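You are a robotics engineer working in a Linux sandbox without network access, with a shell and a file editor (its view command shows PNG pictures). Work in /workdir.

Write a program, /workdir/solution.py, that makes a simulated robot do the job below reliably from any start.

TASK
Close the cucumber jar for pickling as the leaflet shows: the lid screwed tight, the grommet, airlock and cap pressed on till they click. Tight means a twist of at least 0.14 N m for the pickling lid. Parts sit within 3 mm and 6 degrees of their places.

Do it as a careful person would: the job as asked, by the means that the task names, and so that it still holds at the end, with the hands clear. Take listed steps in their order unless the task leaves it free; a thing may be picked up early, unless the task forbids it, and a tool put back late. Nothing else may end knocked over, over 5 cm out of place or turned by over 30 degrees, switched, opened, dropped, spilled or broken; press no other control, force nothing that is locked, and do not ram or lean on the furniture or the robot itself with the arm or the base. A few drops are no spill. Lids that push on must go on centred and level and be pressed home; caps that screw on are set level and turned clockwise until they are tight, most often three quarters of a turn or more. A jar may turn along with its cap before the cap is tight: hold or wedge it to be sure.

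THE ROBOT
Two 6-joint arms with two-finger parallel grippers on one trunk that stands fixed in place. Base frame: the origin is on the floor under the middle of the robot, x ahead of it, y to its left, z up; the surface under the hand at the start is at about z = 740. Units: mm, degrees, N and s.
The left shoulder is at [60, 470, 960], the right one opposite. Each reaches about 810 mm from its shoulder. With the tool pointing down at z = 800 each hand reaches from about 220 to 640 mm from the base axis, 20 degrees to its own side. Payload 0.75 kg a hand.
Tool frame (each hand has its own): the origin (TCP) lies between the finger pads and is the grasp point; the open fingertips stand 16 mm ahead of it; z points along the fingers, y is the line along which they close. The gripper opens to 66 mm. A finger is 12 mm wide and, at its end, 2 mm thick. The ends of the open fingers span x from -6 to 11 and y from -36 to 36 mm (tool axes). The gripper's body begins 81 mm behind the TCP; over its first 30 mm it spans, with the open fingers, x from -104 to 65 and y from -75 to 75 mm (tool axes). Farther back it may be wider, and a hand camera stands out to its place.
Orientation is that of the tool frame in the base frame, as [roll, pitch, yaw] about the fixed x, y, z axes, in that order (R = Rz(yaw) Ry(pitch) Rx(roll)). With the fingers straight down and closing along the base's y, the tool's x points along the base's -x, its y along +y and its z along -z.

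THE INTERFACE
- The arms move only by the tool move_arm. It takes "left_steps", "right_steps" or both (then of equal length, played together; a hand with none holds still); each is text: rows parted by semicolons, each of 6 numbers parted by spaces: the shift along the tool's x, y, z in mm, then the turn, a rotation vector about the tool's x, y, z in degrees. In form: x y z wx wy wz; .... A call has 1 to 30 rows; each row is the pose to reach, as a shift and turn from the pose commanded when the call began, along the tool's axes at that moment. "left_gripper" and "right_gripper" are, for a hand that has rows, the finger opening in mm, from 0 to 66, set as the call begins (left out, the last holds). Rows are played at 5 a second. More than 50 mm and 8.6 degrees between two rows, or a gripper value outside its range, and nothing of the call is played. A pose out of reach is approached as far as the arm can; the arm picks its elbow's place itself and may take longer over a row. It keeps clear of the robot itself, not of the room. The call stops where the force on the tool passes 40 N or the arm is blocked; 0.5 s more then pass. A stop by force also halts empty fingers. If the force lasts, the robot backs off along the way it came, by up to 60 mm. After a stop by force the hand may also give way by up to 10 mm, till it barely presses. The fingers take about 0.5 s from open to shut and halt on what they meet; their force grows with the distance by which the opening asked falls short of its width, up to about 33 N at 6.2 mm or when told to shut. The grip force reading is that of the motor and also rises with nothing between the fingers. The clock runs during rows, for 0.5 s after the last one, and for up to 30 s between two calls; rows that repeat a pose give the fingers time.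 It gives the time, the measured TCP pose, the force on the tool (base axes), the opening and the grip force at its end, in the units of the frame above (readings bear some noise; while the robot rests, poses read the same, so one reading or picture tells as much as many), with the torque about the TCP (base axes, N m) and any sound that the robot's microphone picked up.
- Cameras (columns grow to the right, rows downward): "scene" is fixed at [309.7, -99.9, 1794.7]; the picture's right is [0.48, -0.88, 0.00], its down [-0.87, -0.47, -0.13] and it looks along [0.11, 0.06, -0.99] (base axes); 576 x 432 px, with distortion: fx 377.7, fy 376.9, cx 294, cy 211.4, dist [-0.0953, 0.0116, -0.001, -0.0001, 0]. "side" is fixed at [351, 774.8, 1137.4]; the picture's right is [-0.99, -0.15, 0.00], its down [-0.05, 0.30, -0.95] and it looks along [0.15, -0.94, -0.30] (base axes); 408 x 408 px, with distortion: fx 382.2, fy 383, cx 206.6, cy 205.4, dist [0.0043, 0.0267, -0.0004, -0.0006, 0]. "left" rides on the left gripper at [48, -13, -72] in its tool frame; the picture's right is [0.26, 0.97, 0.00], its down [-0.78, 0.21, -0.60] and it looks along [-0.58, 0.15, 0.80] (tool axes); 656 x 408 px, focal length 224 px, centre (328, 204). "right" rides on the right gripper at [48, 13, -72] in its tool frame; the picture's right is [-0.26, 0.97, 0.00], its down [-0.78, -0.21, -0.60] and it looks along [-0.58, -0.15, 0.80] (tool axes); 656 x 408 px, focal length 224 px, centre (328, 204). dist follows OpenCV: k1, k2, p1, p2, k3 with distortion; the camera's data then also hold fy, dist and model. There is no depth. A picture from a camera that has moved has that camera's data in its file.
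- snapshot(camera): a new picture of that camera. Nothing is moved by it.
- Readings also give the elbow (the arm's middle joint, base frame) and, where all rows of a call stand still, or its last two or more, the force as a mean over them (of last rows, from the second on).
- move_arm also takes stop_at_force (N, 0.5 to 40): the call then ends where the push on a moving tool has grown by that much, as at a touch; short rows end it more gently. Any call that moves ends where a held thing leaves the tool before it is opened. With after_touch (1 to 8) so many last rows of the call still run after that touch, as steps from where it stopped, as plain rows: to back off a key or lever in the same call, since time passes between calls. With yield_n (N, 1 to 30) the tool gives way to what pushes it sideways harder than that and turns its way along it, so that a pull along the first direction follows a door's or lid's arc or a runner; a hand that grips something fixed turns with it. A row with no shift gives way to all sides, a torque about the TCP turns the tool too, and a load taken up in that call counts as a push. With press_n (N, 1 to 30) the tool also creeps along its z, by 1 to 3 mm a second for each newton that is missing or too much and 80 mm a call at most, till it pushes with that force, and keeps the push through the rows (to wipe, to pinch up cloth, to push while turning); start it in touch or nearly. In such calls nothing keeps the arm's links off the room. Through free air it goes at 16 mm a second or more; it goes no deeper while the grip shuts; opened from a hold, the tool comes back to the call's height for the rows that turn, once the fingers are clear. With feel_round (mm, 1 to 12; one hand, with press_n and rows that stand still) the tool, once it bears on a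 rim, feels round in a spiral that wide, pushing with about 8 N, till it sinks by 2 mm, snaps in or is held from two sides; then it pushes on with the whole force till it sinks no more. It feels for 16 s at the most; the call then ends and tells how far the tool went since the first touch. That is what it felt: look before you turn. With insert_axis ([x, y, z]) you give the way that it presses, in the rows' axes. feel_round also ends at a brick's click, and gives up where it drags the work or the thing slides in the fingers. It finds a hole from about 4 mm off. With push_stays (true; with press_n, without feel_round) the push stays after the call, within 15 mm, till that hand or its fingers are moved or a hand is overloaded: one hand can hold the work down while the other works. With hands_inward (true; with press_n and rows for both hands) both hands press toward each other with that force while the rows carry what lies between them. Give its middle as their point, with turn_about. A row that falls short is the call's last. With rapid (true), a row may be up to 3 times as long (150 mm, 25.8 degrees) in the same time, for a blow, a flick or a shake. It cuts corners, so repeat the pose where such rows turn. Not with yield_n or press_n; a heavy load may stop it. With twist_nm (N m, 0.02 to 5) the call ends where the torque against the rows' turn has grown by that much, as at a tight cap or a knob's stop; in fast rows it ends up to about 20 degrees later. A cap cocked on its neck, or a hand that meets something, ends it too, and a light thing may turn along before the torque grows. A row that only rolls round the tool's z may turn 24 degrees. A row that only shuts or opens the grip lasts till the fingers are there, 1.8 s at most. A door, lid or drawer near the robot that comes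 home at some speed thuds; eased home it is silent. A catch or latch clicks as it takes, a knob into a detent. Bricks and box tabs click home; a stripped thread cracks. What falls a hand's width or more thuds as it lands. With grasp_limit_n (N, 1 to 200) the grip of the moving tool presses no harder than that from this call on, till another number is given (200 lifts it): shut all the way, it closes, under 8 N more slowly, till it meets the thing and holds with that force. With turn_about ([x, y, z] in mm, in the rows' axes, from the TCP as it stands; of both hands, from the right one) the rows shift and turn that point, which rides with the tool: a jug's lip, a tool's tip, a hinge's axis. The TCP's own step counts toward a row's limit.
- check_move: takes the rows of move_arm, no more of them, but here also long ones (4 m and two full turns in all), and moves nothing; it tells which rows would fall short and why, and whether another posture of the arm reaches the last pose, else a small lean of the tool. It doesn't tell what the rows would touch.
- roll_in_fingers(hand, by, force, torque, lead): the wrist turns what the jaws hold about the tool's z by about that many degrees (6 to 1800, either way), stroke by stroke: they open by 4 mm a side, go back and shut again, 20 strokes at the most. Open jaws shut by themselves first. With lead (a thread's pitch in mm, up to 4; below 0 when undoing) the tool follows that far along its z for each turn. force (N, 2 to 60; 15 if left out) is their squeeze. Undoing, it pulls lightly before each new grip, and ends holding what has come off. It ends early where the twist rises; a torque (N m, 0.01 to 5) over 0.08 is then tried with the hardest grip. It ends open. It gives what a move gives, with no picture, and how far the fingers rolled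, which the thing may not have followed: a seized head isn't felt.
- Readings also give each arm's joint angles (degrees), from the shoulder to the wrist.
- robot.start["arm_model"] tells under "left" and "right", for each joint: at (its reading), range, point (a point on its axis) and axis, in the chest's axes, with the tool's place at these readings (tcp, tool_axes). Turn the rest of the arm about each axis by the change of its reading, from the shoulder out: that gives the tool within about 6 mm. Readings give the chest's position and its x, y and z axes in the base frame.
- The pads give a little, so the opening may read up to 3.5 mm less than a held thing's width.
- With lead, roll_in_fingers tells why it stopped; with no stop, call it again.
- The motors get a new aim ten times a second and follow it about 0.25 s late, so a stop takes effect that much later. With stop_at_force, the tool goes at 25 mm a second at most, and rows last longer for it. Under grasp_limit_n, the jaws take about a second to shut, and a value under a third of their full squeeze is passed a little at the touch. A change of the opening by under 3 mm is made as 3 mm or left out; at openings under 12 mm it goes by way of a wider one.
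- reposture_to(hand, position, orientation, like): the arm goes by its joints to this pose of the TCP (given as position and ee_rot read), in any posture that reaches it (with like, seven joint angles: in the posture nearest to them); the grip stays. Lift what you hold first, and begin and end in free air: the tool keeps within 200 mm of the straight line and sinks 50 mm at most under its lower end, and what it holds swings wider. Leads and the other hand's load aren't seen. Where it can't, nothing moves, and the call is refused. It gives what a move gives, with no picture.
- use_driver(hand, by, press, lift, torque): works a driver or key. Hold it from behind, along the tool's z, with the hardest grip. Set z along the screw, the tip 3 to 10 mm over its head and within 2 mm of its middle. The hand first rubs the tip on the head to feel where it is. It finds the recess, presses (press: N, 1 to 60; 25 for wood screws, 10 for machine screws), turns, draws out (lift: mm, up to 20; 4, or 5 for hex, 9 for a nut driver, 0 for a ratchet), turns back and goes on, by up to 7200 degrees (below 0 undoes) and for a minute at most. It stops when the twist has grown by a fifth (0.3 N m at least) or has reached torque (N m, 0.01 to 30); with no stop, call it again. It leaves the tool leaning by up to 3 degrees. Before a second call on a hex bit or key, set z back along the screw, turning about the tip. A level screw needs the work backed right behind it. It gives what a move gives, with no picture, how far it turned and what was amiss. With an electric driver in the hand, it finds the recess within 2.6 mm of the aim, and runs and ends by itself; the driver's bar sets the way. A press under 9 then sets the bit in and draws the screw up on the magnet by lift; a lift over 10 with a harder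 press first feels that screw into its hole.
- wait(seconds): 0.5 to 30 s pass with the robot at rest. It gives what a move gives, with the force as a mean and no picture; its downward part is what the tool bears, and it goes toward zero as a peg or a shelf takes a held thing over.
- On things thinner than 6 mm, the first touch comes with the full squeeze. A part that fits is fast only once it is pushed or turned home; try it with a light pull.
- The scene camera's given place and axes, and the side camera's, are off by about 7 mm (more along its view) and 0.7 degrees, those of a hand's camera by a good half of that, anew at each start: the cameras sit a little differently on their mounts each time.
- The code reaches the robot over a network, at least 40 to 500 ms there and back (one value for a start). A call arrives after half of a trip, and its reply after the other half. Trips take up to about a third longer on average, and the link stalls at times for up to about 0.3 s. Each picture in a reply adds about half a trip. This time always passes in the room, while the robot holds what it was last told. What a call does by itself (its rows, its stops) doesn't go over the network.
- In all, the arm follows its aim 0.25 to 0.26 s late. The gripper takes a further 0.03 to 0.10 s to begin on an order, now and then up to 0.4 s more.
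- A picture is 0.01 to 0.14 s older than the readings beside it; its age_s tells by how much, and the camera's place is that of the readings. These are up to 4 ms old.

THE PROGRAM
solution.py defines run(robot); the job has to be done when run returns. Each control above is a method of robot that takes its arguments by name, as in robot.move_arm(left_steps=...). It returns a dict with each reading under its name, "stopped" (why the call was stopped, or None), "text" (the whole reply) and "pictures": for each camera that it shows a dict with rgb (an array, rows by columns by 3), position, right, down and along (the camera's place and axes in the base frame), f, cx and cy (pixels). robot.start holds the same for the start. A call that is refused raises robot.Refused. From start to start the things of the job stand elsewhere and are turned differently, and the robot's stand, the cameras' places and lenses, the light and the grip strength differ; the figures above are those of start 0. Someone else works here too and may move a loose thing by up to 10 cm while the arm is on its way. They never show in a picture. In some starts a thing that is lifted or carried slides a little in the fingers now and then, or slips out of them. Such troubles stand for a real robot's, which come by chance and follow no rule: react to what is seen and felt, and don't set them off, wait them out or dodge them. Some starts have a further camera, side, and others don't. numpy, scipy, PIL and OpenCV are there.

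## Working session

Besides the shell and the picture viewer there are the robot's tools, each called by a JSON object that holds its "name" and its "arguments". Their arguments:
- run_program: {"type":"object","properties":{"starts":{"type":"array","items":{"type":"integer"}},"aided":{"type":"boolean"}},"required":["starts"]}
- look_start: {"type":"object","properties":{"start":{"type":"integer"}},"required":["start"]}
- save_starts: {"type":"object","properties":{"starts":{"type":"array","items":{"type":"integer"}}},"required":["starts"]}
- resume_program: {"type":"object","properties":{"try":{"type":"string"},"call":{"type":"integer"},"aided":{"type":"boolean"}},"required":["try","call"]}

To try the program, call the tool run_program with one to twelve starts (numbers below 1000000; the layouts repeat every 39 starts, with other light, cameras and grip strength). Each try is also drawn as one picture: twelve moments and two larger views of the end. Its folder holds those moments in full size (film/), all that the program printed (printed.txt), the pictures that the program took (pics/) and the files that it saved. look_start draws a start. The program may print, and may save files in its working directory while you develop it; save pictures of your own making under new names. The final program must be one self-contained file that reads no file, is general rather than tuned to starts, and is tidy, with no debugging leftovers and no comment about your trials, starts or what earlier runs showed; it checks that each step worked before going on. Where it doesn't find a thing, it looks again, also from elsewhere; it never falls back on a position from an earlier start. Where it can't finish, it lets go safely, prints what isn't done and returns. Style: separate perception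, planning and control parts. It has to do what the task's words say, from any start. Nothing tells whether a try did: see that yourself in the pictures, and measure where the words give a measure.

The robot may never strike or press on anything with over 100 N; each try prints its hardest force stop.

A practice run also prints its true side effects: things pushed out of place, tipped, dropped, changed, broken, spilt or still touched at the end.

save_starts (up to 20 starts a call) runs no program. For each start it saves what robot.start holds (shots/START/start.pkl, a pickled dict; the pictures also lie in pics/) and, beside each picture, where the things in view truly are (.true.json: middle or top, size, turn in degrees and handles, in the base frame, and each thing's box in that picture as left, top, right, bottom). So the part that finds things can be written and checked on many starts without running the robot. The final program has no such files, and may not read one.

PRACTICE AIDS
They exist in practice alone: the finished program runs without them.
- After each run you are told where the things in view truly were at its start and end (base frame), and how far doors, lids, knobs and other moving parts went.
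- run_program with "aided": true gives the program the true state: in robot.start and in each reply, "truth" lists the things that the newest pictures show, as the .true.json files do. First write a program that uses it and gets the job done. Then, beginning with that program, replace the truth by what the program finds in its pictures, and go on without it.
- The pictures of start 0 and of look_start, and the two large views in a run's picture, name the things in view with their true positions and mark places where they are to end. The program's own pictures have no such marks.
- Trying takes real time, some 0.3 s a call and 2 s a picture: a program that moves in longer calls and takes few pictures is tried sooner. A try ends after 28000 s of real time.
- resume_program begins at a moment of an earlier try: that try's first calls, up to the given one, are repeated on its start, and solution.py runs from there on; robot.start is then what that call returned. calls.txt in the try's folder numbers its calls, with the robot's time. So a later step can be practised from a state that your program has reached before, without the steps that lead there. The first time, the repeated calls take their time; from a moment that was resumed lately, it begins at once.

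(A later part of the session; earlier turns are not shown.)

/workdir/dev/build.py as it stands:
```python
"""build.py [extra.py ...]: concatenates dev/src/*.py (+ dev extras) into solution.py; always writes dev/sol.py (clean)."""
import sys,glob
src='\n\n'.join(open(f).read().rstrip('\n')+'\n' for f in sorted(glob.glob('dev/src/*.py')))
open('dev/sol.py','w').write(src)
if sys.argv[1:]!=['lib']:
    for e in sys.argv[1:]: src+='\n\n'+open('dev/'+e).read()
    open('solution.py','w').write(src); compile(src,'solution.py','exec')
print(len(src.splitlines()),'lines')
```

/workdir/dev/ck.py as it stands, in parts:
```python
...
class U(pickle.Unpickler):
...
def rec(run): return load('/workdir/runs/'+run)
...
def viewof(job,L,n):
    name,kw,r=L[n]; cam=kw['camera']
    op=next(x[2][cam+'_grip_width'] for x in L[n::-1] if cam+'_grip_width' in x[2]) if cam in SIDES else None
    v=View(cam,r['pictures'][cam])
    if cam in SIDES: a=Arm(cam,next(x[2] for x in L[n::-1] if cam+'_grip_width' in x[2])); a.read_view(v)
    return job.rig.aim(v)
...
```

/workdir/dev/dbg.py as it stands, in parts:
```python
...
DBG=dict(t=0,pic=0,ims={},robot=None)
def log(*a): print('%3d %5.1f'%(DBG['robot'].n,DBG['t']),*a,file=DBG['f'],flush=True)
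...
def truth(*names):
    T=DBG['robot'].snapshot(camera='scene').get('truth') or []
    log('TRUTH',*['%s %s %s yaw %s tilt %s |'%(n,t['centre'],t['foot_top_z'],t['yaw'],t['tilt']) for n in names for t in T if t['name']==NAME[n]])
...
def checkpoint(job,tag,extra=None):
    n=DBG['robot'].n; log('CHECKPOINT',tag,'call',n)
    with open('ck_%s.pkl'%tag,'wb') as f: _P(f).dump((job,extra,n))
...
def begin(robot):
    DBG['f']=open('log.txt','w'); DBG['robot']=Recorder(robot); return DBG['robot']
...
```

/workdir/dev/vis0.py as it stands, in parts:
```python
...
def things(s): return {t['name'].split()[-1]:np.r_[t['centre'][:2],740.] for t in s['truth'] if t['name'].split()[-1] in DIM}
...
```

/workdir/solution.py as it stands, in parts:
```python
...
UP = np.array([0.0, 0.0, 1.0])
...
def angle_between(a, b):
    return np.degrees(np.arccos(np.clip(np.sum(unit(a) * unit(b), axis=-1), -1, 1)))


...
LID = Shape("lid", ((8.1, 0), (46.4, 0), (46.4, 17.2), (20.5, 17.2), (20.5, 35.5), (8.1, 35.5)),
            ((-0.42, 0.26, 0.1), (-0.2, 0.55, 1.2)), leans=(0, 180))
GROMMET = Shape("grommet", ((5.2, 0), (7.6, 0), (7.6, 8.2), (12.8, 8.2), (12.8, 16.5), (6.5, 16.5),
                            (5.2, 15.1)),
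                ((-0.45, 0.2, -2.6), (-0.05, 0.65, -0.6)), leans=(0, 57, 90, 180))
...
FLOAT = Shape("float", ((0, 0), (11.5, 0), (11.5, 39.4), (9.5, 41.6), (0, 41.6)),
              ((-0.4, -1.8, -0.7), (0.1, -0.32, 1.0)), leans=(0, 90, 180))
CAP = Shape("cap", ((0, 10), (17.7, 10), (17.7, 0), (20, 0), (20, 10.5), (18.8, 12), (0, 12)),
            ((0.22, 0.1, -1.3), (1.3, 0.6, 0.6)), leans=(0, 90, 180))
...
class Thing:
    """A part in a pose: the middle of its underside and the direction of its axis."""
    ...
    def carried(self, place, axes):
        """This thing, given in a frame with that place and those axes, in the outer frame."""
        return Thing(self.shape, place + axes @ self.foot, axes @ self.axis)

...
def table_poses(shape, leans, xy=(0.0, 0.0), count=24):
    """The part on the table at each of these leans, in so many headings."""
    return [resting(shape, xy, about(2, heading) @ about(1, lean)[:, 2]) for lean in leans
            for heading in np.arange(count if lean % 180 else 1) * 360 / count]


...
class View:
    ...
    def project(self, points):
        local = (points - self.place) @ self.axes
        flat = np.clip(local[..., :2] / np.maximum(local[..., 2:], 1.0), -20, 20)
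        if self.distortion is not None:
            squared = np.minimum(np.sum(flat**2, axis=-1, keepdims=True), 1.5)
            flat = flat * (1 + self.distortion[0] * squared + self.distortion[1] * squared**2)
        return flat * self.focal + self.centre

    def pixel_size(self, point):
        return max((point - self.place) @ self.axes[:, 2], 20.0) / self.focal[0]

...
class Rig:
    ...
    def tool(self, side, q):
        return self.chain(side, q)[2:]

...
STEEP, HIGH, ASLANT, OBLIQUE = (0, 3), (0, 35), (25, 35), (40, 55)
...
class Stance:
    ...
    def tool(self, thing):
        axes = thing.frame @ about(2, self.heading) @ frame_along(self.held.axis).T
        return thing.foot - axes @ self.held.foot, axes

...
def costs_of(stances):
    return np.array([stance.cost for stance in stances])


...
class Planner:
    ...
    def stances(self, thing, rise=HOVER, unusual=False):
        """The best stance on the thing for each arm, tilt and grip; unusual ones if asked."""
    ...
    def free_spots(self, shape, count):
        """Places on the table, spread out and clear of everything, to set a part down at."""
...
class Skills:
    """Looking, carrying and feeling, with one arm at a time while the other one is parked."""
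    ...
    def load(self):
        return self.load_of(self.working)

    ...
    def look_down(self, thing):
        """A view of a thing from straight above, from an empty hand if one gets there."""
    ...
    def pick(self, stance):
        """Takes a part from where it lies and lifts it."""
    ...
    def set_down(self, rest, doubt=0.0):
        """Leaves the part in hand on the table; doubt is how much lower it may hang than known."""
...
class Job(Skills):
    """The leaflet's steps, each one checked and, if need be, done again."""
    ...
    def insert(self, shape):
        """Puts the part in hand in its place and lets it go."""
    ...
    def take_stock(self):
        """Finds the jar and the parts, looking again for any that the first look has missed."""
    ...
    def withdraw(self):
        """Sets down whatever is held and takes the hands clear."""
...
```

```bash
cd /workdir && cat dev/dbg.py dev/rec.py; cat dev/src/40_control.py
```

```text
import os as _os, time as _time, traceback as _tb
NAME={'jar':'cucumber jar','press':'pickle press','weight':'pickling weight','lid':'pickling lid','grommet':'grommet','airlock':'airlock','float':'airlock float','cap':'airlock cap','block':'airlock block'}
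DBG=dict(t=0,pic=0,ims={},robot=None)
def log(*a): print('%3d %5.1f'%(DBG['robot'].n,DBG['t']),*a,file=DBG['f'],flush=True)
def _wrap(cls,name,after=None,before=None):
    f=getattr(cls,name)
    def g(*a,**k):
        if before: before(*a,**k)
        r=f(*a,**k)
        if after: after(r,*a,**k)
        return r
    setattr(cls,name,g)
def tilt_of(h): return np.degrees(np.arctan2(-h.axis[0],-h.axis[2]))
def _sent(st,b,commands,opening=None,**k):
    r=DBG['robot'].last; DBG['t']=r['time_s']; side=list(commands)[0]; a=b.arms[side]; p=arm_chain(side,a.q)[2]
    ex={k:str(v)[:90] for k,v in r.items() if k in('heard','stopped') and v is not None}
    log('  mv',side[0],len(commands[side]),'p',p.round(1),'F',a.force.round(1),'tz',a.torque[2],'g',a.opening,a.squeeze,{k:v for k,v in k.items() if not k.endswith(('steps','gripper','_n'))} or '',ex or '')
_wrap(Body,'send',_sent)
_fit=fit_outline
def fit_outline(view,guess,spread,cover=()):
    f=_fit(view,guess,spread,cover)
    if getattr(view,'n',0) and view.pixel_size(guess.middle)<1.0:
        d=f.thing.foot-guess.foot
        if _sys._getframe(2).f_code.co_name!='sight' and not {'identify','agreed_pose'}&set((_sys._getframe(2).f_code.co_name,_sys._getframe(3).f_code.co_name,_sys._getframe(1).f_code.co_name)): log('    fit p%d'%view.n,guess.shape.name,'%.2f/%.2f/%.2f'%(f.support,f.visible,f.colour),'d',d.round(1),'%.1f deg'%angle_between(f.thing.axis,guess.axis),'foot',f.thing.foot.round(1),'' if f.good else 'BAD')
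        im=DBG['ims'].setdefault(view.n,{}); DBG['ims'].pop(view.n-40,0); im[guess.shape.name]=(view.project(outline(f.thing,view.place,4*view.pixel_size(guess.middle))[0]),f.good)
        out=np.clip(255*(view.image/255)**.8,0,255).astype(np.uint8)[:,:,::-1].copy()
        for uv,good in im.values():
            for x,y in np.round(uv).astype(int):
                if 0<=x<out.shape[1] and 0<=y<out.shape[0]: out[y,x]=(255,0,255) if good else (0,0,255)
        cv2.putText(out,str(view.n),(3,14),0,.5,(255,255,0),1); cv2.imwrite('p%03d.png'%view.n,out)
    return f
def _pic(v,b,c):
    if DBG.get('on'): v.n=DBG['robot'].n; cv2.imwrite('p%03d.png'%v.n,np.clip(v.image,0,255).astype(np.uint8)[:,:,::-1])
_wrap(Body,'picture',_pic)
_wrap(Skills,'survey',lambda r,j:(DBG.update(on=1),log('SURVEY',*['%s %s'%(k.name,t.middle[:2].round()) for k,t in j.world.things.items()])))
_wrap(Skills,'pick',None,lambda j,s:log('PICK',s.held.shape.name,s.side,'tilt %.0f head %.0f cost %.1f'%(tilt_of(s.held),s.heading,s.cost),j.world.things[s.held.shape].middle.round(1)))
_wrap(Skills,'grasp',lambda r,j,s,t:log('HELD',(j.load.foot-s.held.foot).round(1),j.load.axis))
_wrap(Skills,'watch_load',lambda r,j,v,**k:j.hold is DBG['h'] or log('SLID',(j.load.foot-DBG['h'].held.foot).round(1),'%.1f deg'%angle_between(j.load.axis,DBG['h'].held.axis)),lambda j,v,**k:DBG.update(h=j.hold))
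for _n in ('sweep','find','find_jar','set_down','centre','put_aside','back_off'): _wrap(Skills,_n,None,lambda *a,_n=_n,**k:log(_n.upper()))
for _n in ('insert','screw','press_home','inspect','find_on_jar','leave'): _wrap(Job,_n,None,lambda *a,_n=_n,**k:log(_n.upper()))
_wrap(Job,'stray',lambda r,j,s:(log('STRAY %.1f'%r,(j.world.things[s].foot-j.world.things[JAR].foot)[:2].round(1))))
_wrap(Job,'lower',lambda r,*a:log('LOWERED',r))
_wrap(Job,'place',None,lambda j,s:checkpoint(j,s.name))
_wrap(World,'identify',lambda r,w,t,v:log('IDENT',t.shape.name,len(v),t.middle.round(),r and ('sup %.2f lean %.0f head %.0f'%(r.support,angle_between(r.thing.axis,UP),bearing(r.thing.axis)),r.thing.middle.round(1))))
_ap=agreed_pose
def agreed_pose(v,s):
    t=_ap(v,s); log('AGREED',t and (t.foot.round(1),'%.1f deg'%angle_between(t.axis,UP))); return t
def _tr(s,*a): log('TROUBLE',*a)
Trouble.__init__=_tr
def truth(*names):
    T=DBG['robot'].snapshot(camera='scene').get('truth') or []
    log('TRUTH',*['%s %s %s yaw %s tilt %s |'%(n,t['centre'],t['foot_top_z'],t['yaw'],t['tilt']) for n in names for t in T if t['name']==NAME[n]])
class _P(_pk.Pickler):
    def persistent_id(s,o):
        if isinstance(o,Shape): return o.name
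        if isinstance(o,Recorder): return 'ROBOT'
    def reducer_override(s,o):
        if isinstance(o,type) and globals().get(o.__name__) is o and o.__module__==Job.__module__: return eval,('__import__("builtins")._G["%s"]'%o.__name__,)
        if isinstance(o,View): return _pk.copyreg._reconstructor if 0 else __import__('copyreg')._reconstructor,(View,object,None),{**o.__dict__,'image':None if o.image is None else np.zeros(o.image.shape[:2]+(0,),np.uint8),'free':None,'cache':{}}
        return NotImplemented
class _U(_pk.Unpickler):
    def persistent_load(s,n): return DBG['robot'] if n=='ROBOT' else globals()[n.upper()]
__import__('builtins')._G=globals()
def checkpoint(job,tag,extra=None):
    n=DBG['robot'].n; log('CHECKPOINT',tag,'call',n)
    with open('ck_%s.pkl'%tag,'wb') as f: _P(f).dump((job,extra,n))
def restore(path):
    job,extra,DBG['robot'].n=_U(open('/workdir/runs/'+path+'.pkl','rb')).load(); DBG['on']=1
    for a in job.body.arms.values(): a.__dict__.setdefault('mounts',[a.__dict__.get('mount')]*9)
    return job,extra
def begin(robot):
    DBG['f']=open('log.txt','w'); DBG['robot']=Recorder(robot); return DBG['robot']
_wrap(Skills,'step',lambda r,*a,**k:log('    off',r.round(1)))
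_wrap(Job,'swing',lambda r,j,*a,**k:log('    swung',r[0].round(0),j.arm.torque[2]))
_wrap(Planner,'stroke',lambda r,*a:log('STROKE',r[0].side,'tilt %.0f head %.0f cost %.1f'%(tilt_of(r[0].held),r[0].heading,r[0].cost),r[1]))
_run=run
def run(robot):
    try: _run(begin(robot))
    except Exception: log('CRASH',_tb.format_exc()); raise
    log('END rss',__import__('resource').getrusage(0).ru_maxrss//1024,'cpu %.0f'%_time.process_time())
import pickle as _pk, sys as _sys
np.set_printoptions(precision=2, suppress=True, linewidth=170)
class Recorder:
    """Writes every call and reply to rec.pkl (a stream of pickles)."""
    def __init__(s, robot):
        s._r=robot; s.start=robot.start; s.Refused=robot.Refused; s.f=open('rec.pkl','wb'); s.n=0; s.last=robot.start; s.put('start',{},robot.start)
    def put(s,name,kw,r):
        r=dict(r); r['pictures']={k:dict(p,rgb=cv2.imencode('.png',p['rgb'],[cv2.IMWRITE_PNG_COMPRESSION,1])[1]) for k,p in (r.get('pictures') or {}).items()}
        _pk.dump((name,kw,r),s.f); s.f.flush()
    def __getattr__(s,name):
        def call(**kw):
            r=getattr(s._r,name)(**kw); s.n+=1; s.put(name,kw,r); s.last=r; return r
        return call
# =============================================================================================
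# Control: moving the soft arms
# =============================================================================================

JOINT_STIFFNESS = np.array([1.4, 4.4, 4.1, 1.5, 2.0, 1.0])         # N m per degree
JOINT_FRICTION = np.array([0.22, 0.68, 0.38, 0.06, 0.06, 0.22])    # in degrees of command
ROW_SHIFT, ROW_TURN, MOST_ROWS = 45.0, 8.0, 30
SETTLING_TIME = 0.3            # pictures lag, and an arm still sways when its move ends


def gravity_lead(q):
    """How far the command has to lead the joints to bear the arm's weight."""
    upper, fore = np.sin(np.radians([q[1] + 11.0, q[1] + q[2]]))
    return np.array([0.0, -1.15 * upper - 0.45 * fore, -0.35 * fore, 0.0, -0.25, 0.0])


def push_lead(side, q, push, point):
    """How far the command has to lead for a point of the tool to push straight down."""
    return -push * np.degrees(arm_jacobian(side, q, point)[2]) / 1000 / JOINT_STIFFNESS


def row_lengths(side, path):
    """How many rows of the greatest length it takes from each point of a joint path to the next."""
    _, _, tcp, axes = arm_chain(side, path)
    shift = np.linalg.norm(np.diff(tcp, axis=0), axis=1)
    swing = np.linalg.norm(rotvec_of(axes[1:] @ np.swapaxes(axes[:-1], 1, 2)), axis=1)
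    return np.maximum(shift / ROW_SHIFT, swing / ROW_TURN) + 1e-9


def interpolated(path, marks, at):
    """The joint angles at some marks, of a path whose points have the given marks."""
    return np.column_stack([np.interp(at, marks, joint) for joint in np.transpose(path)])


def in_reach(path):
    if not np.isfinite(path).all():
        raise Trouble("a pose is out of reach")


class Arm:
    """One arm's readings, and the joint angles that it is thought to be commanded to."""

    def __init__(self, side, reply):
        self.side = side
        self.read(reply)
        self.mounts = []           # where each picture put the camera in the tool frame
        self.bias = np.zeros(6)    # the lead that is needed beyond gravity_lead
        self.restart()

    def restart(self):
        """At the start and after a stop, the arm is commanded to stay where it is."""
        self.command = self.holding(self.q)
        self.drag = np.zeros(6)    # how far each joint's friction is taken up, from -1 to 1

    def read(self, reply):
        axes = Rotation.from_euler("xyz", reply[self.side + "_ee_rot"], degrees=True).as_matrix()
        self.q = arm_joints(self.side, np.array(reply[self.side + "_position"], float), axes)
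        self.opening = reply[self.side + "_grip_width"]
        self.squeeze = reply[self.side + "_grip_force"]
        self.force = np.array(reply.get(self.side + "_mean force", reply[self.side + "_ft_force"]))
        self.torque = np.array(reply[self.side + "_torque"], float)

    def read_view(self, view):
        """A picture brings no readings, but its camera's given pose tells the joint angles."""
        axes = view.given_axes @ hand_camera(self.side)[1].T
        self.mounts.append((view.given_place - arm_chain(self.side, self.q)[2]) @ axes)
        tcp = view.given_place - axes @ np.median(self.mounts, axis=0)
        self.q = arm_joints(self.side, tcp, axes)
        view.q, view.opening = self.q, self.opening

    def holding(self, q):
        """The command under which the joints rest at q without any strain."""
        return q + gravity_lead(q) + self.bias

    def learn_bias(self):
        self.bias += 0.5 * (self.command - JOINT_FRICTION * self.drag - self.holding(self.q))

    def steps(self, commands):
        """The rows that take the command through these joint angles; they then count as sent."""
        _, _, tcp, axes = arm_chain(self.side, np.vstack([self.command, commands]))
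        rows = np.hstack([(tcp[1:] - tcp[0]) @ axes[0], rotvec_of(axes[0].T @ axes[1:])])
        for change in np.diff(np.vstack([self.command, commands]), axis=0):
            self.drag = np.clip(self.drag + change / JOINT_FRICTION, -1, 1)
        self.command = np.array(commands[-1])
        return "; ".join(" ".join(f"{value:.3f}" for value in row) for row in rows)

    def commands_along(self, path, push=0.0, point=(0.0, 0.0, 0.0)):
        """Commands for a joint path, led by what weight, friction and a push will hold back."""
        commands = []
        for before, q in zip([self.q, *path], path):
            lead = push_lead(self.side, q, push, point)
            way = np.tanh((q - before + np.clip(lead, -0.3, 0.3)) / 0.2)
            commands.append(self.holding(q) + lead + JOINT_FRICTION * way)
        return commands


class Body:
    """The robot's two arms, its cameras and its microphone."""

    def __init__(self, robot):
        self.robot = robot
        self.arms = {side: Arm(side, robot.start) for side in SIDES}
        self.clicks = 0            # how many fits were heard to snap in and not to pop out again
        self.leaning = False       # whether an arm leant on something during the last move
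        self.slipping = False      # whether that move ended as a held thing left its place

    def listen(self, reply):
        heard = str(reply.get("heard"))
        self.clicks += heard.count("snap") + heard.count("click") - heard.count("pop")
        return reply

    def send(self, commands, opening=None, **options):
        """Plays joint commands, given for each arm that moves; tells why they stopped, if so."""
        paths = {side: in_reach([self.arms[side].command, *commands[side]]) for side in commands}
        lengths = np.max([row_lengths(side, path) for side, path in paths.items()], axis=0)
        marks = np.concatenate([row + np.linspace(0, 1, int(length / 1.04) + 2)[1:]
                                for row, length in enumerate(lengths)])
        self.leaning = False
        for batch in np.array_split(marks, (len(marks) - 1) // MOST_ROWS + 1):
            for side, path in paths.items():
                rows = interpolated(path, np.arange(len(path)), batch)
                options[side + "_steps"] = self.arms[side].steps(rows)
                if opening is not None:
                    options[side + "_gripper"] = float(opening)
            reply = self.listen(self.robot.move_arm(**options))
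            self.leaning |= "leant on" in reply["text"]
            self.slipping = "left the tool" in str(reply["stopped"])
            for arm in self.arms.values():
                arm.read(reply)
            if reply["stopped"]:
                for side in paths:
                    self.arms[side].restart()
                return reply["stopped"]
        return None

    def travel(self, paths, opening=None):
        """Moves one arm or both through free air along joint paths, easing into the end."""
        fine, marks = {}, {}
        for side, path in paths.items():
            corners = [self.arms[side].command, *self.arms[side].commands_along(in_reach(path))]
            fine[side] = np.vstack([np.linspace(a, b, 40) for a, b in zip(corners, corners[1:])])
            marks[side] = np.r_[0.0, np.cumsum(row_lengths(side, fine[side]))]
        length = max(0.3, *(each[-1] for each in marks.values()))
        rows = int(np.ceil(length + 0.6))
        shares = np.r_[np.linspace(0, 1 - min(0.25 / length, 0.4), rows + 1)[1:], 1.0]
        stopped = self.send({side: interpolated(fine[side], marks[side], shares * marks[side][-1])
                             for side in paths}, opening)
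        if stopped:
            raise Trouble(f"the arm did not get there: {stopped}")
        for side in paths:
            self.arms[side].learn_bias()

    def bear(self, side, path, push, point, **options):
        """Follows a fine joint path while a point of the tool pushes straight down."""
        arm = self.arms[side]
        commands = arm.commands_along(in_reach(path), push, point)
        return self.send({side: [(arm.command + commands[0]) / 2, *commands]}, **options)

    def relax(self, side):
        """Takes all strain off the joints where they stand."""
        arm = self.arms[side]
        self.send({side: np.linspace(arm.command, arm.holding(arm.q), 4)[1:]})

    def grip(self, side, opening, rows=2, **options):
        self.send({side: [self.arms[side].command] * rows}, opening, **options)

    def miss(self, side, goal, point):
        """How far a point of the tool is from where it would be at the goal's joint angles."""
        _, _, tcp, axes = arm_chain(side, in_reach([goal, self.arms[side].q]))
        return np.subtract(*(tcp + axes @ point))

    def nudge(self, side, goal, point, height_weight=0.7):
        """Moves a point of the tool a short way to its goal, sparing joints that would reverse."""
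        arm = self.arms[side]
        slope = arm_jacobian(side, arm.q, point)
        weights = np.array([2.0, 2.0, height_weight, 1.2, 1.2, 0.3])
        wanted = np.r_[self.miss(side, goal, point), slope[3:] @ (goal - arm.q)] * weights
        slope = slope * weights[:, None]
        options = []
        for used in product((0, 1), repeat=3):
            part = slope * np.r_[used, 1, 1, 1]
            change = np.linalg.solve(part.T @ part + 0.3 * np.eye(6), part.T @ wanted)
            slack = np.tanh(np.abs(change) / 0.03) * JOINT_FRICTION * (np.sign(change) - arm.drag)
            doubt = part * (0.25 * np.abs(slack) + 0.06)
            options.append((np.sum((wanted - part @ change)**2) + np.sum(doubt**2), change + slack))
        change = min(options, key=lambda option: option[0])[1]
        rows = int(np.linalg.norm(wanted[:3] / weights[:3]) / 8) + 1
        shares = np.r_[1:rows + 1, rows] / rows
        stopped = self.send({side: arm.command + np.outer(shares, change)})
        if stopped and not self.slipping:
            raise Trouble(f"the hand has met something: {stopped}")

    def picture(self, camera):
        time.sleep(SETTLING_TIME)
        view = View(camera, self.listen(self.robot.snapshot(camera=camera))["pictures"][camera])
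        if camera in SIDES:
            self.arms[camera].read_view(view)
        return view
```

```bash
cd /workdir && cp solution.py dev/solution_d0b04350.py && cat > dev/x260.py <<'E'
def run(robot):
    r=begin(robot); job=Job(r); w=job.world; P=job.planner; rnd=np.random.default_rng(); notes=[]
    _v=Skills.view
    def view(j,c):
        v=_v(j,c); held=j.load.carried(*j.tool()) if j.load else None
        notes.append((r.n,DBG.get('tag'),{s.name:(t.foot,t.axis) for s,t in w.things.items()},held and (held.foot,held.axis))); return v
    Skills.view=view
    def look(s):
        th=w.things[s]; DBG['tag']=s.name+':down'; job.look_down(th); DBG['tag']=s.name+':oblique'; job.look(th,slants=OBLIQUE); DBG['tag']='pick'
    try:
        job.take_stock()
        for s in (GROMMET,CAP,LID,FLOAT): look(s)
        for lean in (90,90,180,90):
            th=w.things[FLOAT]; picks=P.stances(th)
            rests=[x for spot in P.free_spots(FLOAT,3) for x in table_poses(FLOAT,[lean],spot,7)]
            total=np.array([costs_of(P.stances(x))+costs_of(picks) for x in rests]); total+=rnd.uniform(0,8,(len(rests),1))
            i,k=np.unravel_index(np.argmin(total),total.shape); log('PLAN',lean,total.min())
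            if not np.isfinite(total.min()): continue
            job.pick(picks[k]); job.set_down(rests[i]); truth('float'); look(FLOAT)
    except Exception: log('CRASH',_tb.format_exc())
    checkpoint(job,'end',notes); job.withdraw()
E
python3 dev/build.py rec.py dbg.py x260.py; df -h /workdir | tail -1
```

```text
2531 lines
/dev/vda        252G   15G   67G  18% /
```

{"name": "run_program", "arguments": {"starts": [259,5,7,21,25,1016,201,212], "aided": true}}

```text
start 259: the program ran to its end; ended at 172 s after 90 calls; force stops 0; side effects: none; picture: runs/058_start259/film.png
truly, at the start (base frame, mm): cucumber jar middle [512.0, 60.0, 822.0], turned 7.0 degrees; pickle press middle [383.0, 204.0, 759.0], turned -58.0 degrees; pickling weight middle [384.0, 22.0, 757.0], turned -177.0 degrees; airlock float middle [484.0, -139.0, 761.0], turned -131.0 degrees; pickling lid middle [550.0, 290.0, 758.0], turned -102.0 degrees; grommet middle [541.0, -46.0, 748.0], turned -152.0 degrees; airlock middle [598.0, -336.0, 757.0], turned -75.0 degrees; airlock cap middle [451.0, -312.0, 746.0], turned 32.0 degrees; airlock block middle [550.0, -200.0, 754.0], turned -90.0 degrees
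truly, at the end (base frame, mm): cucumber jar middle [512.0, 60.0, 822.0], turned 7.0 degrees; pickle press middle [383.0, 204.0, 759.0], turned -58.0 degrees; pickling weight middle [384.0, 22.0, 757.0], turned -177.0 degrees; airlock float middle [385.0, -91.0, 751.0], turned -142.0 degrees; pickling lid middle [550.0, 290.0, 758.0], turned -102.0 degrees; grommet middle [541.0, -46.0, 748.0], turned -152.0 degrees; airlock middle [598.0, -336.0, 757.0], turned -75.0 degrees; airlock cap middle [451.0, -312.0, 746.0], turned 32.0 degrees

start 5: the program ran to its end; ended at 166 s after 105 calls; force stops 0; side effects: none; picture: runs/058_start5/film.png
truly, at the start (base frame, mm): cucumber jar middle [336.0, -29.0, 822.0], turned -116.0 degrees; pickle press middle [465.0, -36.0, 759.0], turned -149.0 degrees; pickling weight middle [266.0, 161.0, 757.0], turned 54.0 degrees; airlock float middle [234.0, -265.0, 761.0], turned 33.0 degrees; pickling lid middle [450.0, 125.0, 758.0], turned -176.0 degrees; grommet middle [296.0, -394.0, 748.0], turned -168.0 degrees; airlock middle [514.0, -333.0, 757.0], turned 47.0 degrees; airlock cap middle [392.0, -392.0, 746.0], turned -19.0 degrees; airlock block middle [400.0, -250.0, 754.0], turned -90.0 degrees; pickling leaflet middle [647.0, -28.0, 873.0], turned -85.0 degrees
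truly, at the end (base frame, mm): cucumber jar middle [336.0, -29.0, 822.0], turned -116.0 degrees; pickle press middle [465.0, -36.0, 759.0], turned -149.0 degrees; pickling weight middle [266.0, 161.0, 757.0], turned 54.0 degrees; airlock float middle [473.0, -141.0, 751.0], turned -117.0 degrees; pickling lid middle [450.0, 125.0, 758.0], turned -176.0 degrees; grommet middle [296.0, -394.0, 748.0], turned -168.0 degrees; airlock middle [514.0, -333.0, 757.0], turned 47.0 degrees; airlock cap middle [392.0, -392.0, 746.0], turned -19.0 degrees; pinwheel middle [330.0, 806.0, 755.0], turned -100.0 degrees; pinwheel middle [250.0, 806.0, 755.0], turned 11.0 degrees

start 7: the program ran to its end; ended at 224 s after 132 calls; force stops 0; side effects: none; picture: runs/058_start7/film.png
truly, at the start (base frame, mm): cucumber jar middle [496.0, -53.0, 822.0], turned -79.0 degrees; pickle press middle [263.0, 69.0, 759.0], turned -176.0 degrees; pickling weight middle [309.0, 284.0, 757.0], turned 45.0 degrees; airlock float middle [303.0, -240.0, 761.0], turned -44.0 degrees; pickling lid middle [475.0, 134.0, 758.0], turned 83.0 degrees; grommet middle [244.0, -230.0, 748.0], turned 100.0 degrees; airlock middle [363.0, -47.0, 757.0], turned -117.0 degrees; airlock cap middle [564.0, -324.0, 746.0], turned -13.0 degrees; airlock block middle [450.0, -200.0, 754.0], turned -90.0 degrees; pickling leaflet middle [723.0, 114.0, 873.0], turned -72.0 degrees
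truly, at the end (base frame, mm): cucumber jar middle [496.0, -53.0, 822.0], turned -79.0 degrees; pickle press middle [263.0, 69.0, 759.0], turned -176.0 degrees; pickling weight middle [309.0, 284.0, 757.0], turned 45.0 degrees; airlock float middle [373.0, 80.0, 751.0], turned -14.0 degrees; pickling lid middle [475.0, 134.0, 758.0], turned 83.0 degrees; grommet middle [244.0, -230.0, 748.0], turned 100.0 degrees; airlock middle [363.0, -47.0, 757.0], turned -117.0 degrees; airlock cap middle [564.0, -324.0, 746.0], turned -13.0 degrees

start 21: the program ran to its end; ended at 217 s after 128 calls; force stops 0; side effects: none; picture: runs/058_start21/film.png
truly, at the start (base frame, mm): cucumber jar middle [541.0, 197.0, 822.0], turned 72.0 degrees; pickle press middle [359.0, 27.0, 759.0], turned 177.0 degrees; pickling weight middle [486.0, 343.0, 757.0], turned -126.0 degrees; airlock float middle [640.0, 42.0, 761.0], turned 99.0 degrees; pickling lid middle [510.0, 40.0, 758.0], turned -34.0 degrees; grommet middle [397.0, -92.0, 748.0], turned -48.0 degrees; airlock middle [417.0, -260.0, 757.0], turned 145.0 degrees; airlock cap middle [313.0, -179.0, 746.0], turned 117.0 degrees; airlock block middle [500.0, -150.0, 754.0], turned -90.0 degrees
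truly, at the end (base frame, mm): cucumber jar middle [541.0, 197.0, 822.0], turned 72.0 degrees; pickle press middle [359.0, 27.0, 759.0], turned 177.0 degrees; pickling weight middle [486.0, 343.0, 757.0], turned -126.0 degrees; airlock float middle [411.0, 122.0, 751.0], turned -12.0 degrees; pickling lid middle [510.0, 40.0, 758.0], turned -34.0 degrees; grommet middle [397.0, -92.0, 748.0], turned -48.0 degrees; airlock middle [417.0, -260.0, 757.0], turned 145.0 degrees; airlock cap middle [313.0, -179.0, 746.0], turned 117.0 degrees

start 25: the program ran to its end; ended at 244 s after 131 calls; force stops 0; side effects: none; picture: runs/058_start25/film.png
truly, at the start (base frame, mm): cucumber jar middle [512.0, 60.0, 822.0], turned 7.0 degrees; pickle press middle [384.0, 204.0, 759.0], turned -58.0 degrees; pickling weight middle [384.0, 22.0, 757.0], turned -177.0 degrees; airlock float middle [484.0, -139.0, 761.0], turned -131.0 degrees; pickling lid middle [551.0, 290.0, 758.0], turned -102.0 degrees; grommet middle [541.0, -46.0, 748.0], turned -152.0 degrees; airlock middle [597.0, -336.0, 757.0], turned -75.0 degrees; airlock cap middle [451.0, -312.0, 746.0], turned 31.0 degrees; airlock block middle [550.0, -200.0, 754.0], turned -90.0 degrees
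truly, at the end (base frame, mm): cucumber jar middle [512.0, 60.0, 822.0], turned 7.0 degrees; pickle press middle [384.0, 204.0, 759.0], turned -58.0 degrees; pickling weight middle [384.0, 22.0, 757.0], turned -177.0 degrees; airlock float middle [326.0, -71.0, 751.0], turned -141.0 degrees; pickling lid middle [551.0, 290.0, 758.0], turned -102.0 degrees; grommet middle [541.0, -46.0, 748.0], turned -152.0 degrees; airlock middle [597.0, -336.0, 757.0], turned -75.0 degrees; airlock cap middle [451.0, -312.0, 746.0], turned 31.0 degrees

start 1016: the program ran to its end; ended at 218 s after 131 calls; force stops 0; side effects: none; picture: runs/058_start1016/film.png
truly, at the start (base frame, mm): cucumber jar middle [510.0, -70.0, 822.0], turned 93.0 degrees; pickle press middle [268.0, -89.0, 759.0], turned 20.0 degrees; pickling weight middle [370.0, 138.0, 757.0], turned 16.0 degrees; airlock float middle [490.0, -235.0, 761.0], turned -56.0 degrees; pickling lid middle [493.0, 73.0, 758.0], turned -170.0 degrees; grommet middle [583.0, -159.0, 748.0], turned -101.0 degrees; airlock middle [408.0, -94.0, 757.0], turned 4.0 degrees; airlock cap middle [570.0, -348.0, 746.0], turned -119.0 degrees; airlock block middle [450.0, -350.0, 754.0], turned -90.0 degrees; pickling leaflet middle [744.0, -72.0, 873.0], turned -81.0 degrees
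truly, at the end (base frame, mm): cucumber jar middle [510.0, -70.0, 822.0], turned 93.0 degrees; pickle press middle [268.0, -89.0, 759.0], turned 20.0 degrees; pickling weight middle [370.0, 138.0, 757.0], turned 16.0 degrees; airlock float middle [390.0, 25.0, 751.0], turned 94.0 degrees; pickling lid middle [493.0, 73.0, 758.0], turned -170.0 degrees; grommet middle [583.0, -159.0, 748.0], turned -101.0 degrees; airlock middle [408.0, -94.0, 757.0], turned 4.0 degrees; airlock cap middle [570.0, -348.0, 746.0], turned -119.0 degrees; pinwheel middle [300.0, 706.0, 755.0], turned 11.0 degrees; pinwheel middle [380.0, 706.0, 755.0], turned -100.0 degrees; pinwheel middle [460.0, 706.0, 755.0], turned 8.0 degrees; baking sheet middle [380.0, 745.0, 744.0], turned -90.0 degrees; pinwheel middle [300.0, 784.0, 755.0], turned -45.0 degrees; airlock block middle [450.0, -350.0, 754.0], turned -90.0 degrees; pinwheel middle [380.0, 784.0, 755.0], turned 94.0 degrees

start 201: the program ran to its end; ended at 171 s after 91 calls; force stops 0; side effects: none; picture: runs/058_start201/film.png
truly, at the start (base frame, mm): cucumber jar middle [423.0, -154.0, 822.0], turned -152.0 degrees; pickle press middle [280.0, 58.0, 759.0], turned -2.0 degrees; pickling weight middle [410.0, 199.0, 757.0], turned 46.0 degrees; airlock float middle [556.0, -112.0, 761.0], turned 36.0 degrees; pickling lid middle [414.0, 39.0, 758.0], turned -93.0 degrees; grommet middle [438.0, -386.0, 748.0], turned 124.0 degrees; airlock middle [282.0, -47.0, 757.0], turned 126.0 degrees; airlock cap middle [333.0, -468.0, 746.0], turned -95.0 degrees; airlock block middle [450.0, -300.0, 754.0], turned -90.0 degrees
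truly, at the end (base frame, mm): cucumber jar middle [423.0, -154.0, 822.0], turned -152.0 degrees; pickle press middle [280.0, 58.0, 759.0], turned -2.0 degrees; pickling weight middle [410.0, 199.0, 757.0], turned 46.0 degrees; airlock float middle [328.0, 139.0, 751.0], turned -88.0 degrees; pickling lid middle [414.0, 39.0, 758.0], turned -93.0 degrees; grommet middle [438.0, -386.0, 748.0], turned 124.0 degrees; airlock middle [282.0, -47.0, 757.0], turned 126.0 degrees; airlock cap middle [333.0, -468.0, 746.0], turned -95.0 degrees; pinwheel middle [300.0, 756.0, 755.0], turned 11.0 degrees; pinwheel middle [380.0, 756.0, 755.0], turned -100.0 degrees; pinwheel middle [460.0, 756.0, 755.0], turned 8.0 degrees

start 212: the program ran to its end; ended at 210 s after 112 calls; force stops 0; side effects: none; picture: runs/058_start212/film.png
truly, at the start (base frame, mm): cucumber jar middle [360.0, -140.0, 822.0], turned 70.0 degrees; pickle press middle [322.0, -275.0, 759.0], turned -79.0 degrees; pickling weight middle [385.0, 85.0, 757.0], turned 113.0 degrees; airlock float middle [544.0, -178.0, 761.0], turned 108.0 degrees; pickling lid middle [505.0, -75.0, 758.0], turned 42.0 degrees; grommet middle [574.0, -412.0, 748.0], turned 140.0 degrees; airlock middle [476.0, -267.0, 757.0], turned -118.0 degrees; airlock cap middle [291.0, -386.0, 746.0], turned -120.0 degrees; airlock block middle [450.0, -350.0, 754.0], turned -90.0 degrees
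truly, at the end (base frame, mm): cucumber jar middle [360.0, -140.0, 822.0], turned 70.0 degrees; pickle press middle [322.0, -275.0, 759.0], turned -79.0 degrees; pickling weight middle [385.0, 85.0, 757.0], turned 113.0 degrees; airlock float middle [324.0, 2.0, 751.0], turned 87.0 degrees; pickling lid middle [505.0, -75.0, 758.0], turned 42.0 degrees; grommet middle [574.0, -412.0, 748.0], turned 140.0 degrees; airlock middle [476.0, -267.0, 757.0], turned -118.0 degrees; airlock cap middle [291.0, -386.0, 746.0], turned -120.0 degrees; pinwheel middle [300.0, 706.0, 755.0], turned 11.0 degrees; pinwheel middle [380.0, 706.0, 755.0], turned -100.0 degrees; pinwheel middle [460.0, 706.0, 755.0], turned 8.0 degrees; airlock block middle [450.0, -350.0, 754.0], turned -90.0 degrees; baking sheet middle [380.0, 745.0, 744.0], turned -90.0 degrees; pinwheel middle [300.0, 784.0, 755.0], turned -45.0 degrees; pinwheel middle [380.0, 784.0, 755.0], turned 94.0 degrees
```

```bash
cd /workdir && python3 dev/build.py >/dev/null && md5sum solution.py; for r in runs/058_*; do echo $r; grep -E 'PLAN|TRUTH|CRASH|Trouble|TROUBLE' $r/log.txt | cut -c1-130; done; cat > dev/t_ends.py <<'E'
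"""Collects the views of run 058 with believed poses -> list of cases."""
import sys; sys.path.insert(0,'/workdir/dev')
from ck import *
import ck as _ck, glob
def cases():
    for run in sorted(glob.glob('/workdir/runs/058_*')):
        name=run.split('/')[-1]
        job,notes,_=U(open(run+'/ck_end.pkl','rb')).load(); L=rec(name)
        for i,(n,tag,things,held) in enumerate(notes):
            yield name,job,n,tag,things,held,(lambda n=n:viewof(job,L,n))
E
python3 - <<'E'
import sys; sys.path.insert(0,'/workdir/dev')
from t_ends import *
from PIL import Image,ImageDraw
tiles=[]
for name,job,n,tag,things,held,V in cases():
    if tag in('float:down','float:oblique'):
        v=V(); t=Thing(FLOAT,*things['float']); c=v.project(t.middle); s=int(32/v.pixel_size(t.middle))
        im=Image.fromarray(np.clip(v.image,0,255).astype(np.uint8)).crop((int(c[0])-s,int(c[1])-s,int(c[0])+s,int(c[1])+s)).resize((150,150),Image.BICUBIC); d=ImageDraw.Draw(im)
        p=(v.project(t.foot)-c)/s*75+75; d.ellipse((p[0]-2,p[1]-2,p[0]+2,p[1]+2),fill='blue'); d.text((2,2),'%s %d %.0f'%(name[9:],n,angle_between(t.axis,UP)),fill='white'); tiles.append(im)
im=Image.new('RGB',(1500,150*((len(tiles)+9)//10)))
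for i,t in enumerate(tiles): im.paste(t,(150*(i%10),150*(i//10)))
im.save('/workdir/v/ends.png'); print(len(tiles))
E
```

```text
d0b04350ccf2a512e8d82d4e35bb38d1  solution.py
runs/058_start1016
 35  63.3 PLAN 90 8.630709111888752
 53  93.8 TRUTH float [393.0, 29.0, 751.0] [736.0, 767.0] yaw -112.0 tilt 89 |
 57  99.3 PLAN 90 2.589877833126896
 79 135.3 TRUTH float [330.0, 23.0, 751.0] [736.0, 767.0] yaw -163.0 tilt 89 |
 83 139.5 PLAN 180 11.39184984686622
103 172.1 TRUTH float [336.0, -212.0, 761.0] [740.0, 782.0] yaw 54.0 tilt 180 |
107 177.0 PLAN 90 9.362164813355626
124 204.8 TRUTH float [390.0, 25.0, 751.0] [736.0, 767.0] yaw 94.0 tilt 89 |
runs/058_start201
 35  67.8 PLAN 90 8.648680750403084
 53 103.4 TRUTH float [326.0, 143.0, 751.0] [736.0, 767.0] yaw 166.0 tilt 89 |
 57 108.3 PLAN 90 3.598632543297895
 79 149.1 TRUTH float [328.0, 139.0, 751.0] [736.0, 767.0] yaw -88.0 tilt 89 |
 83 154.8 PLAN 180 14.557445577387425
 88 163.2 TROUBLE the float is not between the fingers
 88 163.2 CRASH Traceback (most recent call last):
    raise Trouble(f"the {shape.name} is not between the fingers")
<run_path>.Trouble: the float is not between the fingers
runs/058_start21
 35  63.4 PLAN 90 11.54855226409258
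 54  94.1 TRUTH float [409.0, 119.0, 751.0] [736.0, 767.0] yaw -63.0 tilt 89 |
 58 100.4 PLAN 90 3.2885890793978283
 76 131.6 TRUTH float [405.0, 124.0, 751.0] [736.0, 767.0] yaw 38.0 tilt 89 |
 80 135.6 PLAN 180 16.796244589458276
 99 166.4 TRUTH float [407.0, 121.0, 761.0] [740.0, 782.0] yaw -65.0 tilt 180 |
103 172.8 PLAN 90 10.030733419714847
121 204.3 TRUTH float [411.0, 122.0, 751.0] [736.0, 767.0] yaw -12.0 tilt 89 |
runs/058_start212
 35  64.8 PLAN 90 8.37814158073379
 55 101.6 TRUTH float [488.0, 46.0, 751.0] [736.0, 767.0] yaw -64.0 tilt 89 |
 59 106.5 PLAN 90 5.873650594766485
 78 145.3 TRUTH float [388.0, -22.0, 751.0] [736.0, 767.0] yaw -172.0 tilt 89 |
 82 150.1 PLAN 180 inf
 82 150.1 PLAN 90 3.70636161744977
105 195.4 TRUTH float [324.0, 2.0, 751.0] [736.0, 767.0] yaw 87.0 tilt 89 |
runs/058_start25
 38  77.1 PLAN 90 9.764024659056226
 58 111.4 TRUTH float [326.0, 108.0, 751.0] [736.0, 767.0] yaw -141.0 tilt 89 |
 62 118.5 PLAN 90 4.280785096788093
 80 153.0 TRUTH float [321.0, 105.0, 751.0] [736.0, 767.0] yaw -89.0 tilt 89 |
 84 158.5 PLAN 180 14.612915664113999
102 191.5 TRUTH float [385.0, -90.0, 761.0] [740.0, 782.0] yaw 30.0 tilt 180 |
106 198.4 PLAN 90 8.529017132754129
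124 230.9 TRUTH float [326.0, -71.0, 751.0] [736.0, 767.0] yaw -141.0 tilt 89 |
runs/058_start259
 38  80.4 PLAN 90 8.314441466505633
 57 114.4 TRUTH float [325.0, -73.0, 751.0] [736.0, 767.0] yaw -87.0 tilt 89 |
 61 120.5 PLAN 90 3.06430209553825
 78 148.8 TRUTH float [385.0, -91.0, 751.0] [736.0, 767.0] yaw -142.0 tilt 89 |
 82 155.5 PLAN 180 10.44158103317683
 87 164.8 TROUBLE the float is not between the fingers
 87 164.8 CRASH Traceback (most recent call last):
    raise Trouble(f"the {shape.name} is not between the fingers")
<run_path>.Trouble: the float is not between the fingers
runs/058_start5
 35  62.8 PLAN 90 14.401213044029952
 52  89.8 TRUTH float [416.0, -143.0, 751.0] [735.0, 767.0] yaw -64.0 tilt 90 |
 56  95.4 PLAN 90 2.9817083855807054
 73 120.4 TRUTH float [473.0, -142.0, 751.0] [735.0, 767.0] yaw -64.0 tilt 90 |
 77 124.6 PLAN 180 inf
 77 124.6 PLAN 90 2.8243806512696836
 98 154.4 TRUTH float [473.0, -141.0, 751.0] [735.0, 767.0] yaw -117.0 tilt 90 |
runs/058_start7
 35  65.8 PLAN 90 10.17000155720315
 53  95.3 TRUTH float [376.0, 77.0, 751.0] [736.0, 767.0] yaw -64.0 tilt 89 |
 57  99.9 PLAN 90 3.1280096240807183
 80 140.3 TRUTH float [354.0, 139.0, 751.0] [735.0, 767.0] yaw 39.0 tilt 90 |
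 84 144.4 PLAN 180 14.2610269538741
103 173.8 TRUTH float [373.0, 77.0, 761.0] [740.0, 782.0] yaw -16.0 tilt 180 |
107 180.2 PLAN 90 10.640345999385744
125 210.9 TRUTH float [373.0, 80.0, 751.0] [736.0, 767.0] yaw -14.0 tilt 89 |
68
```

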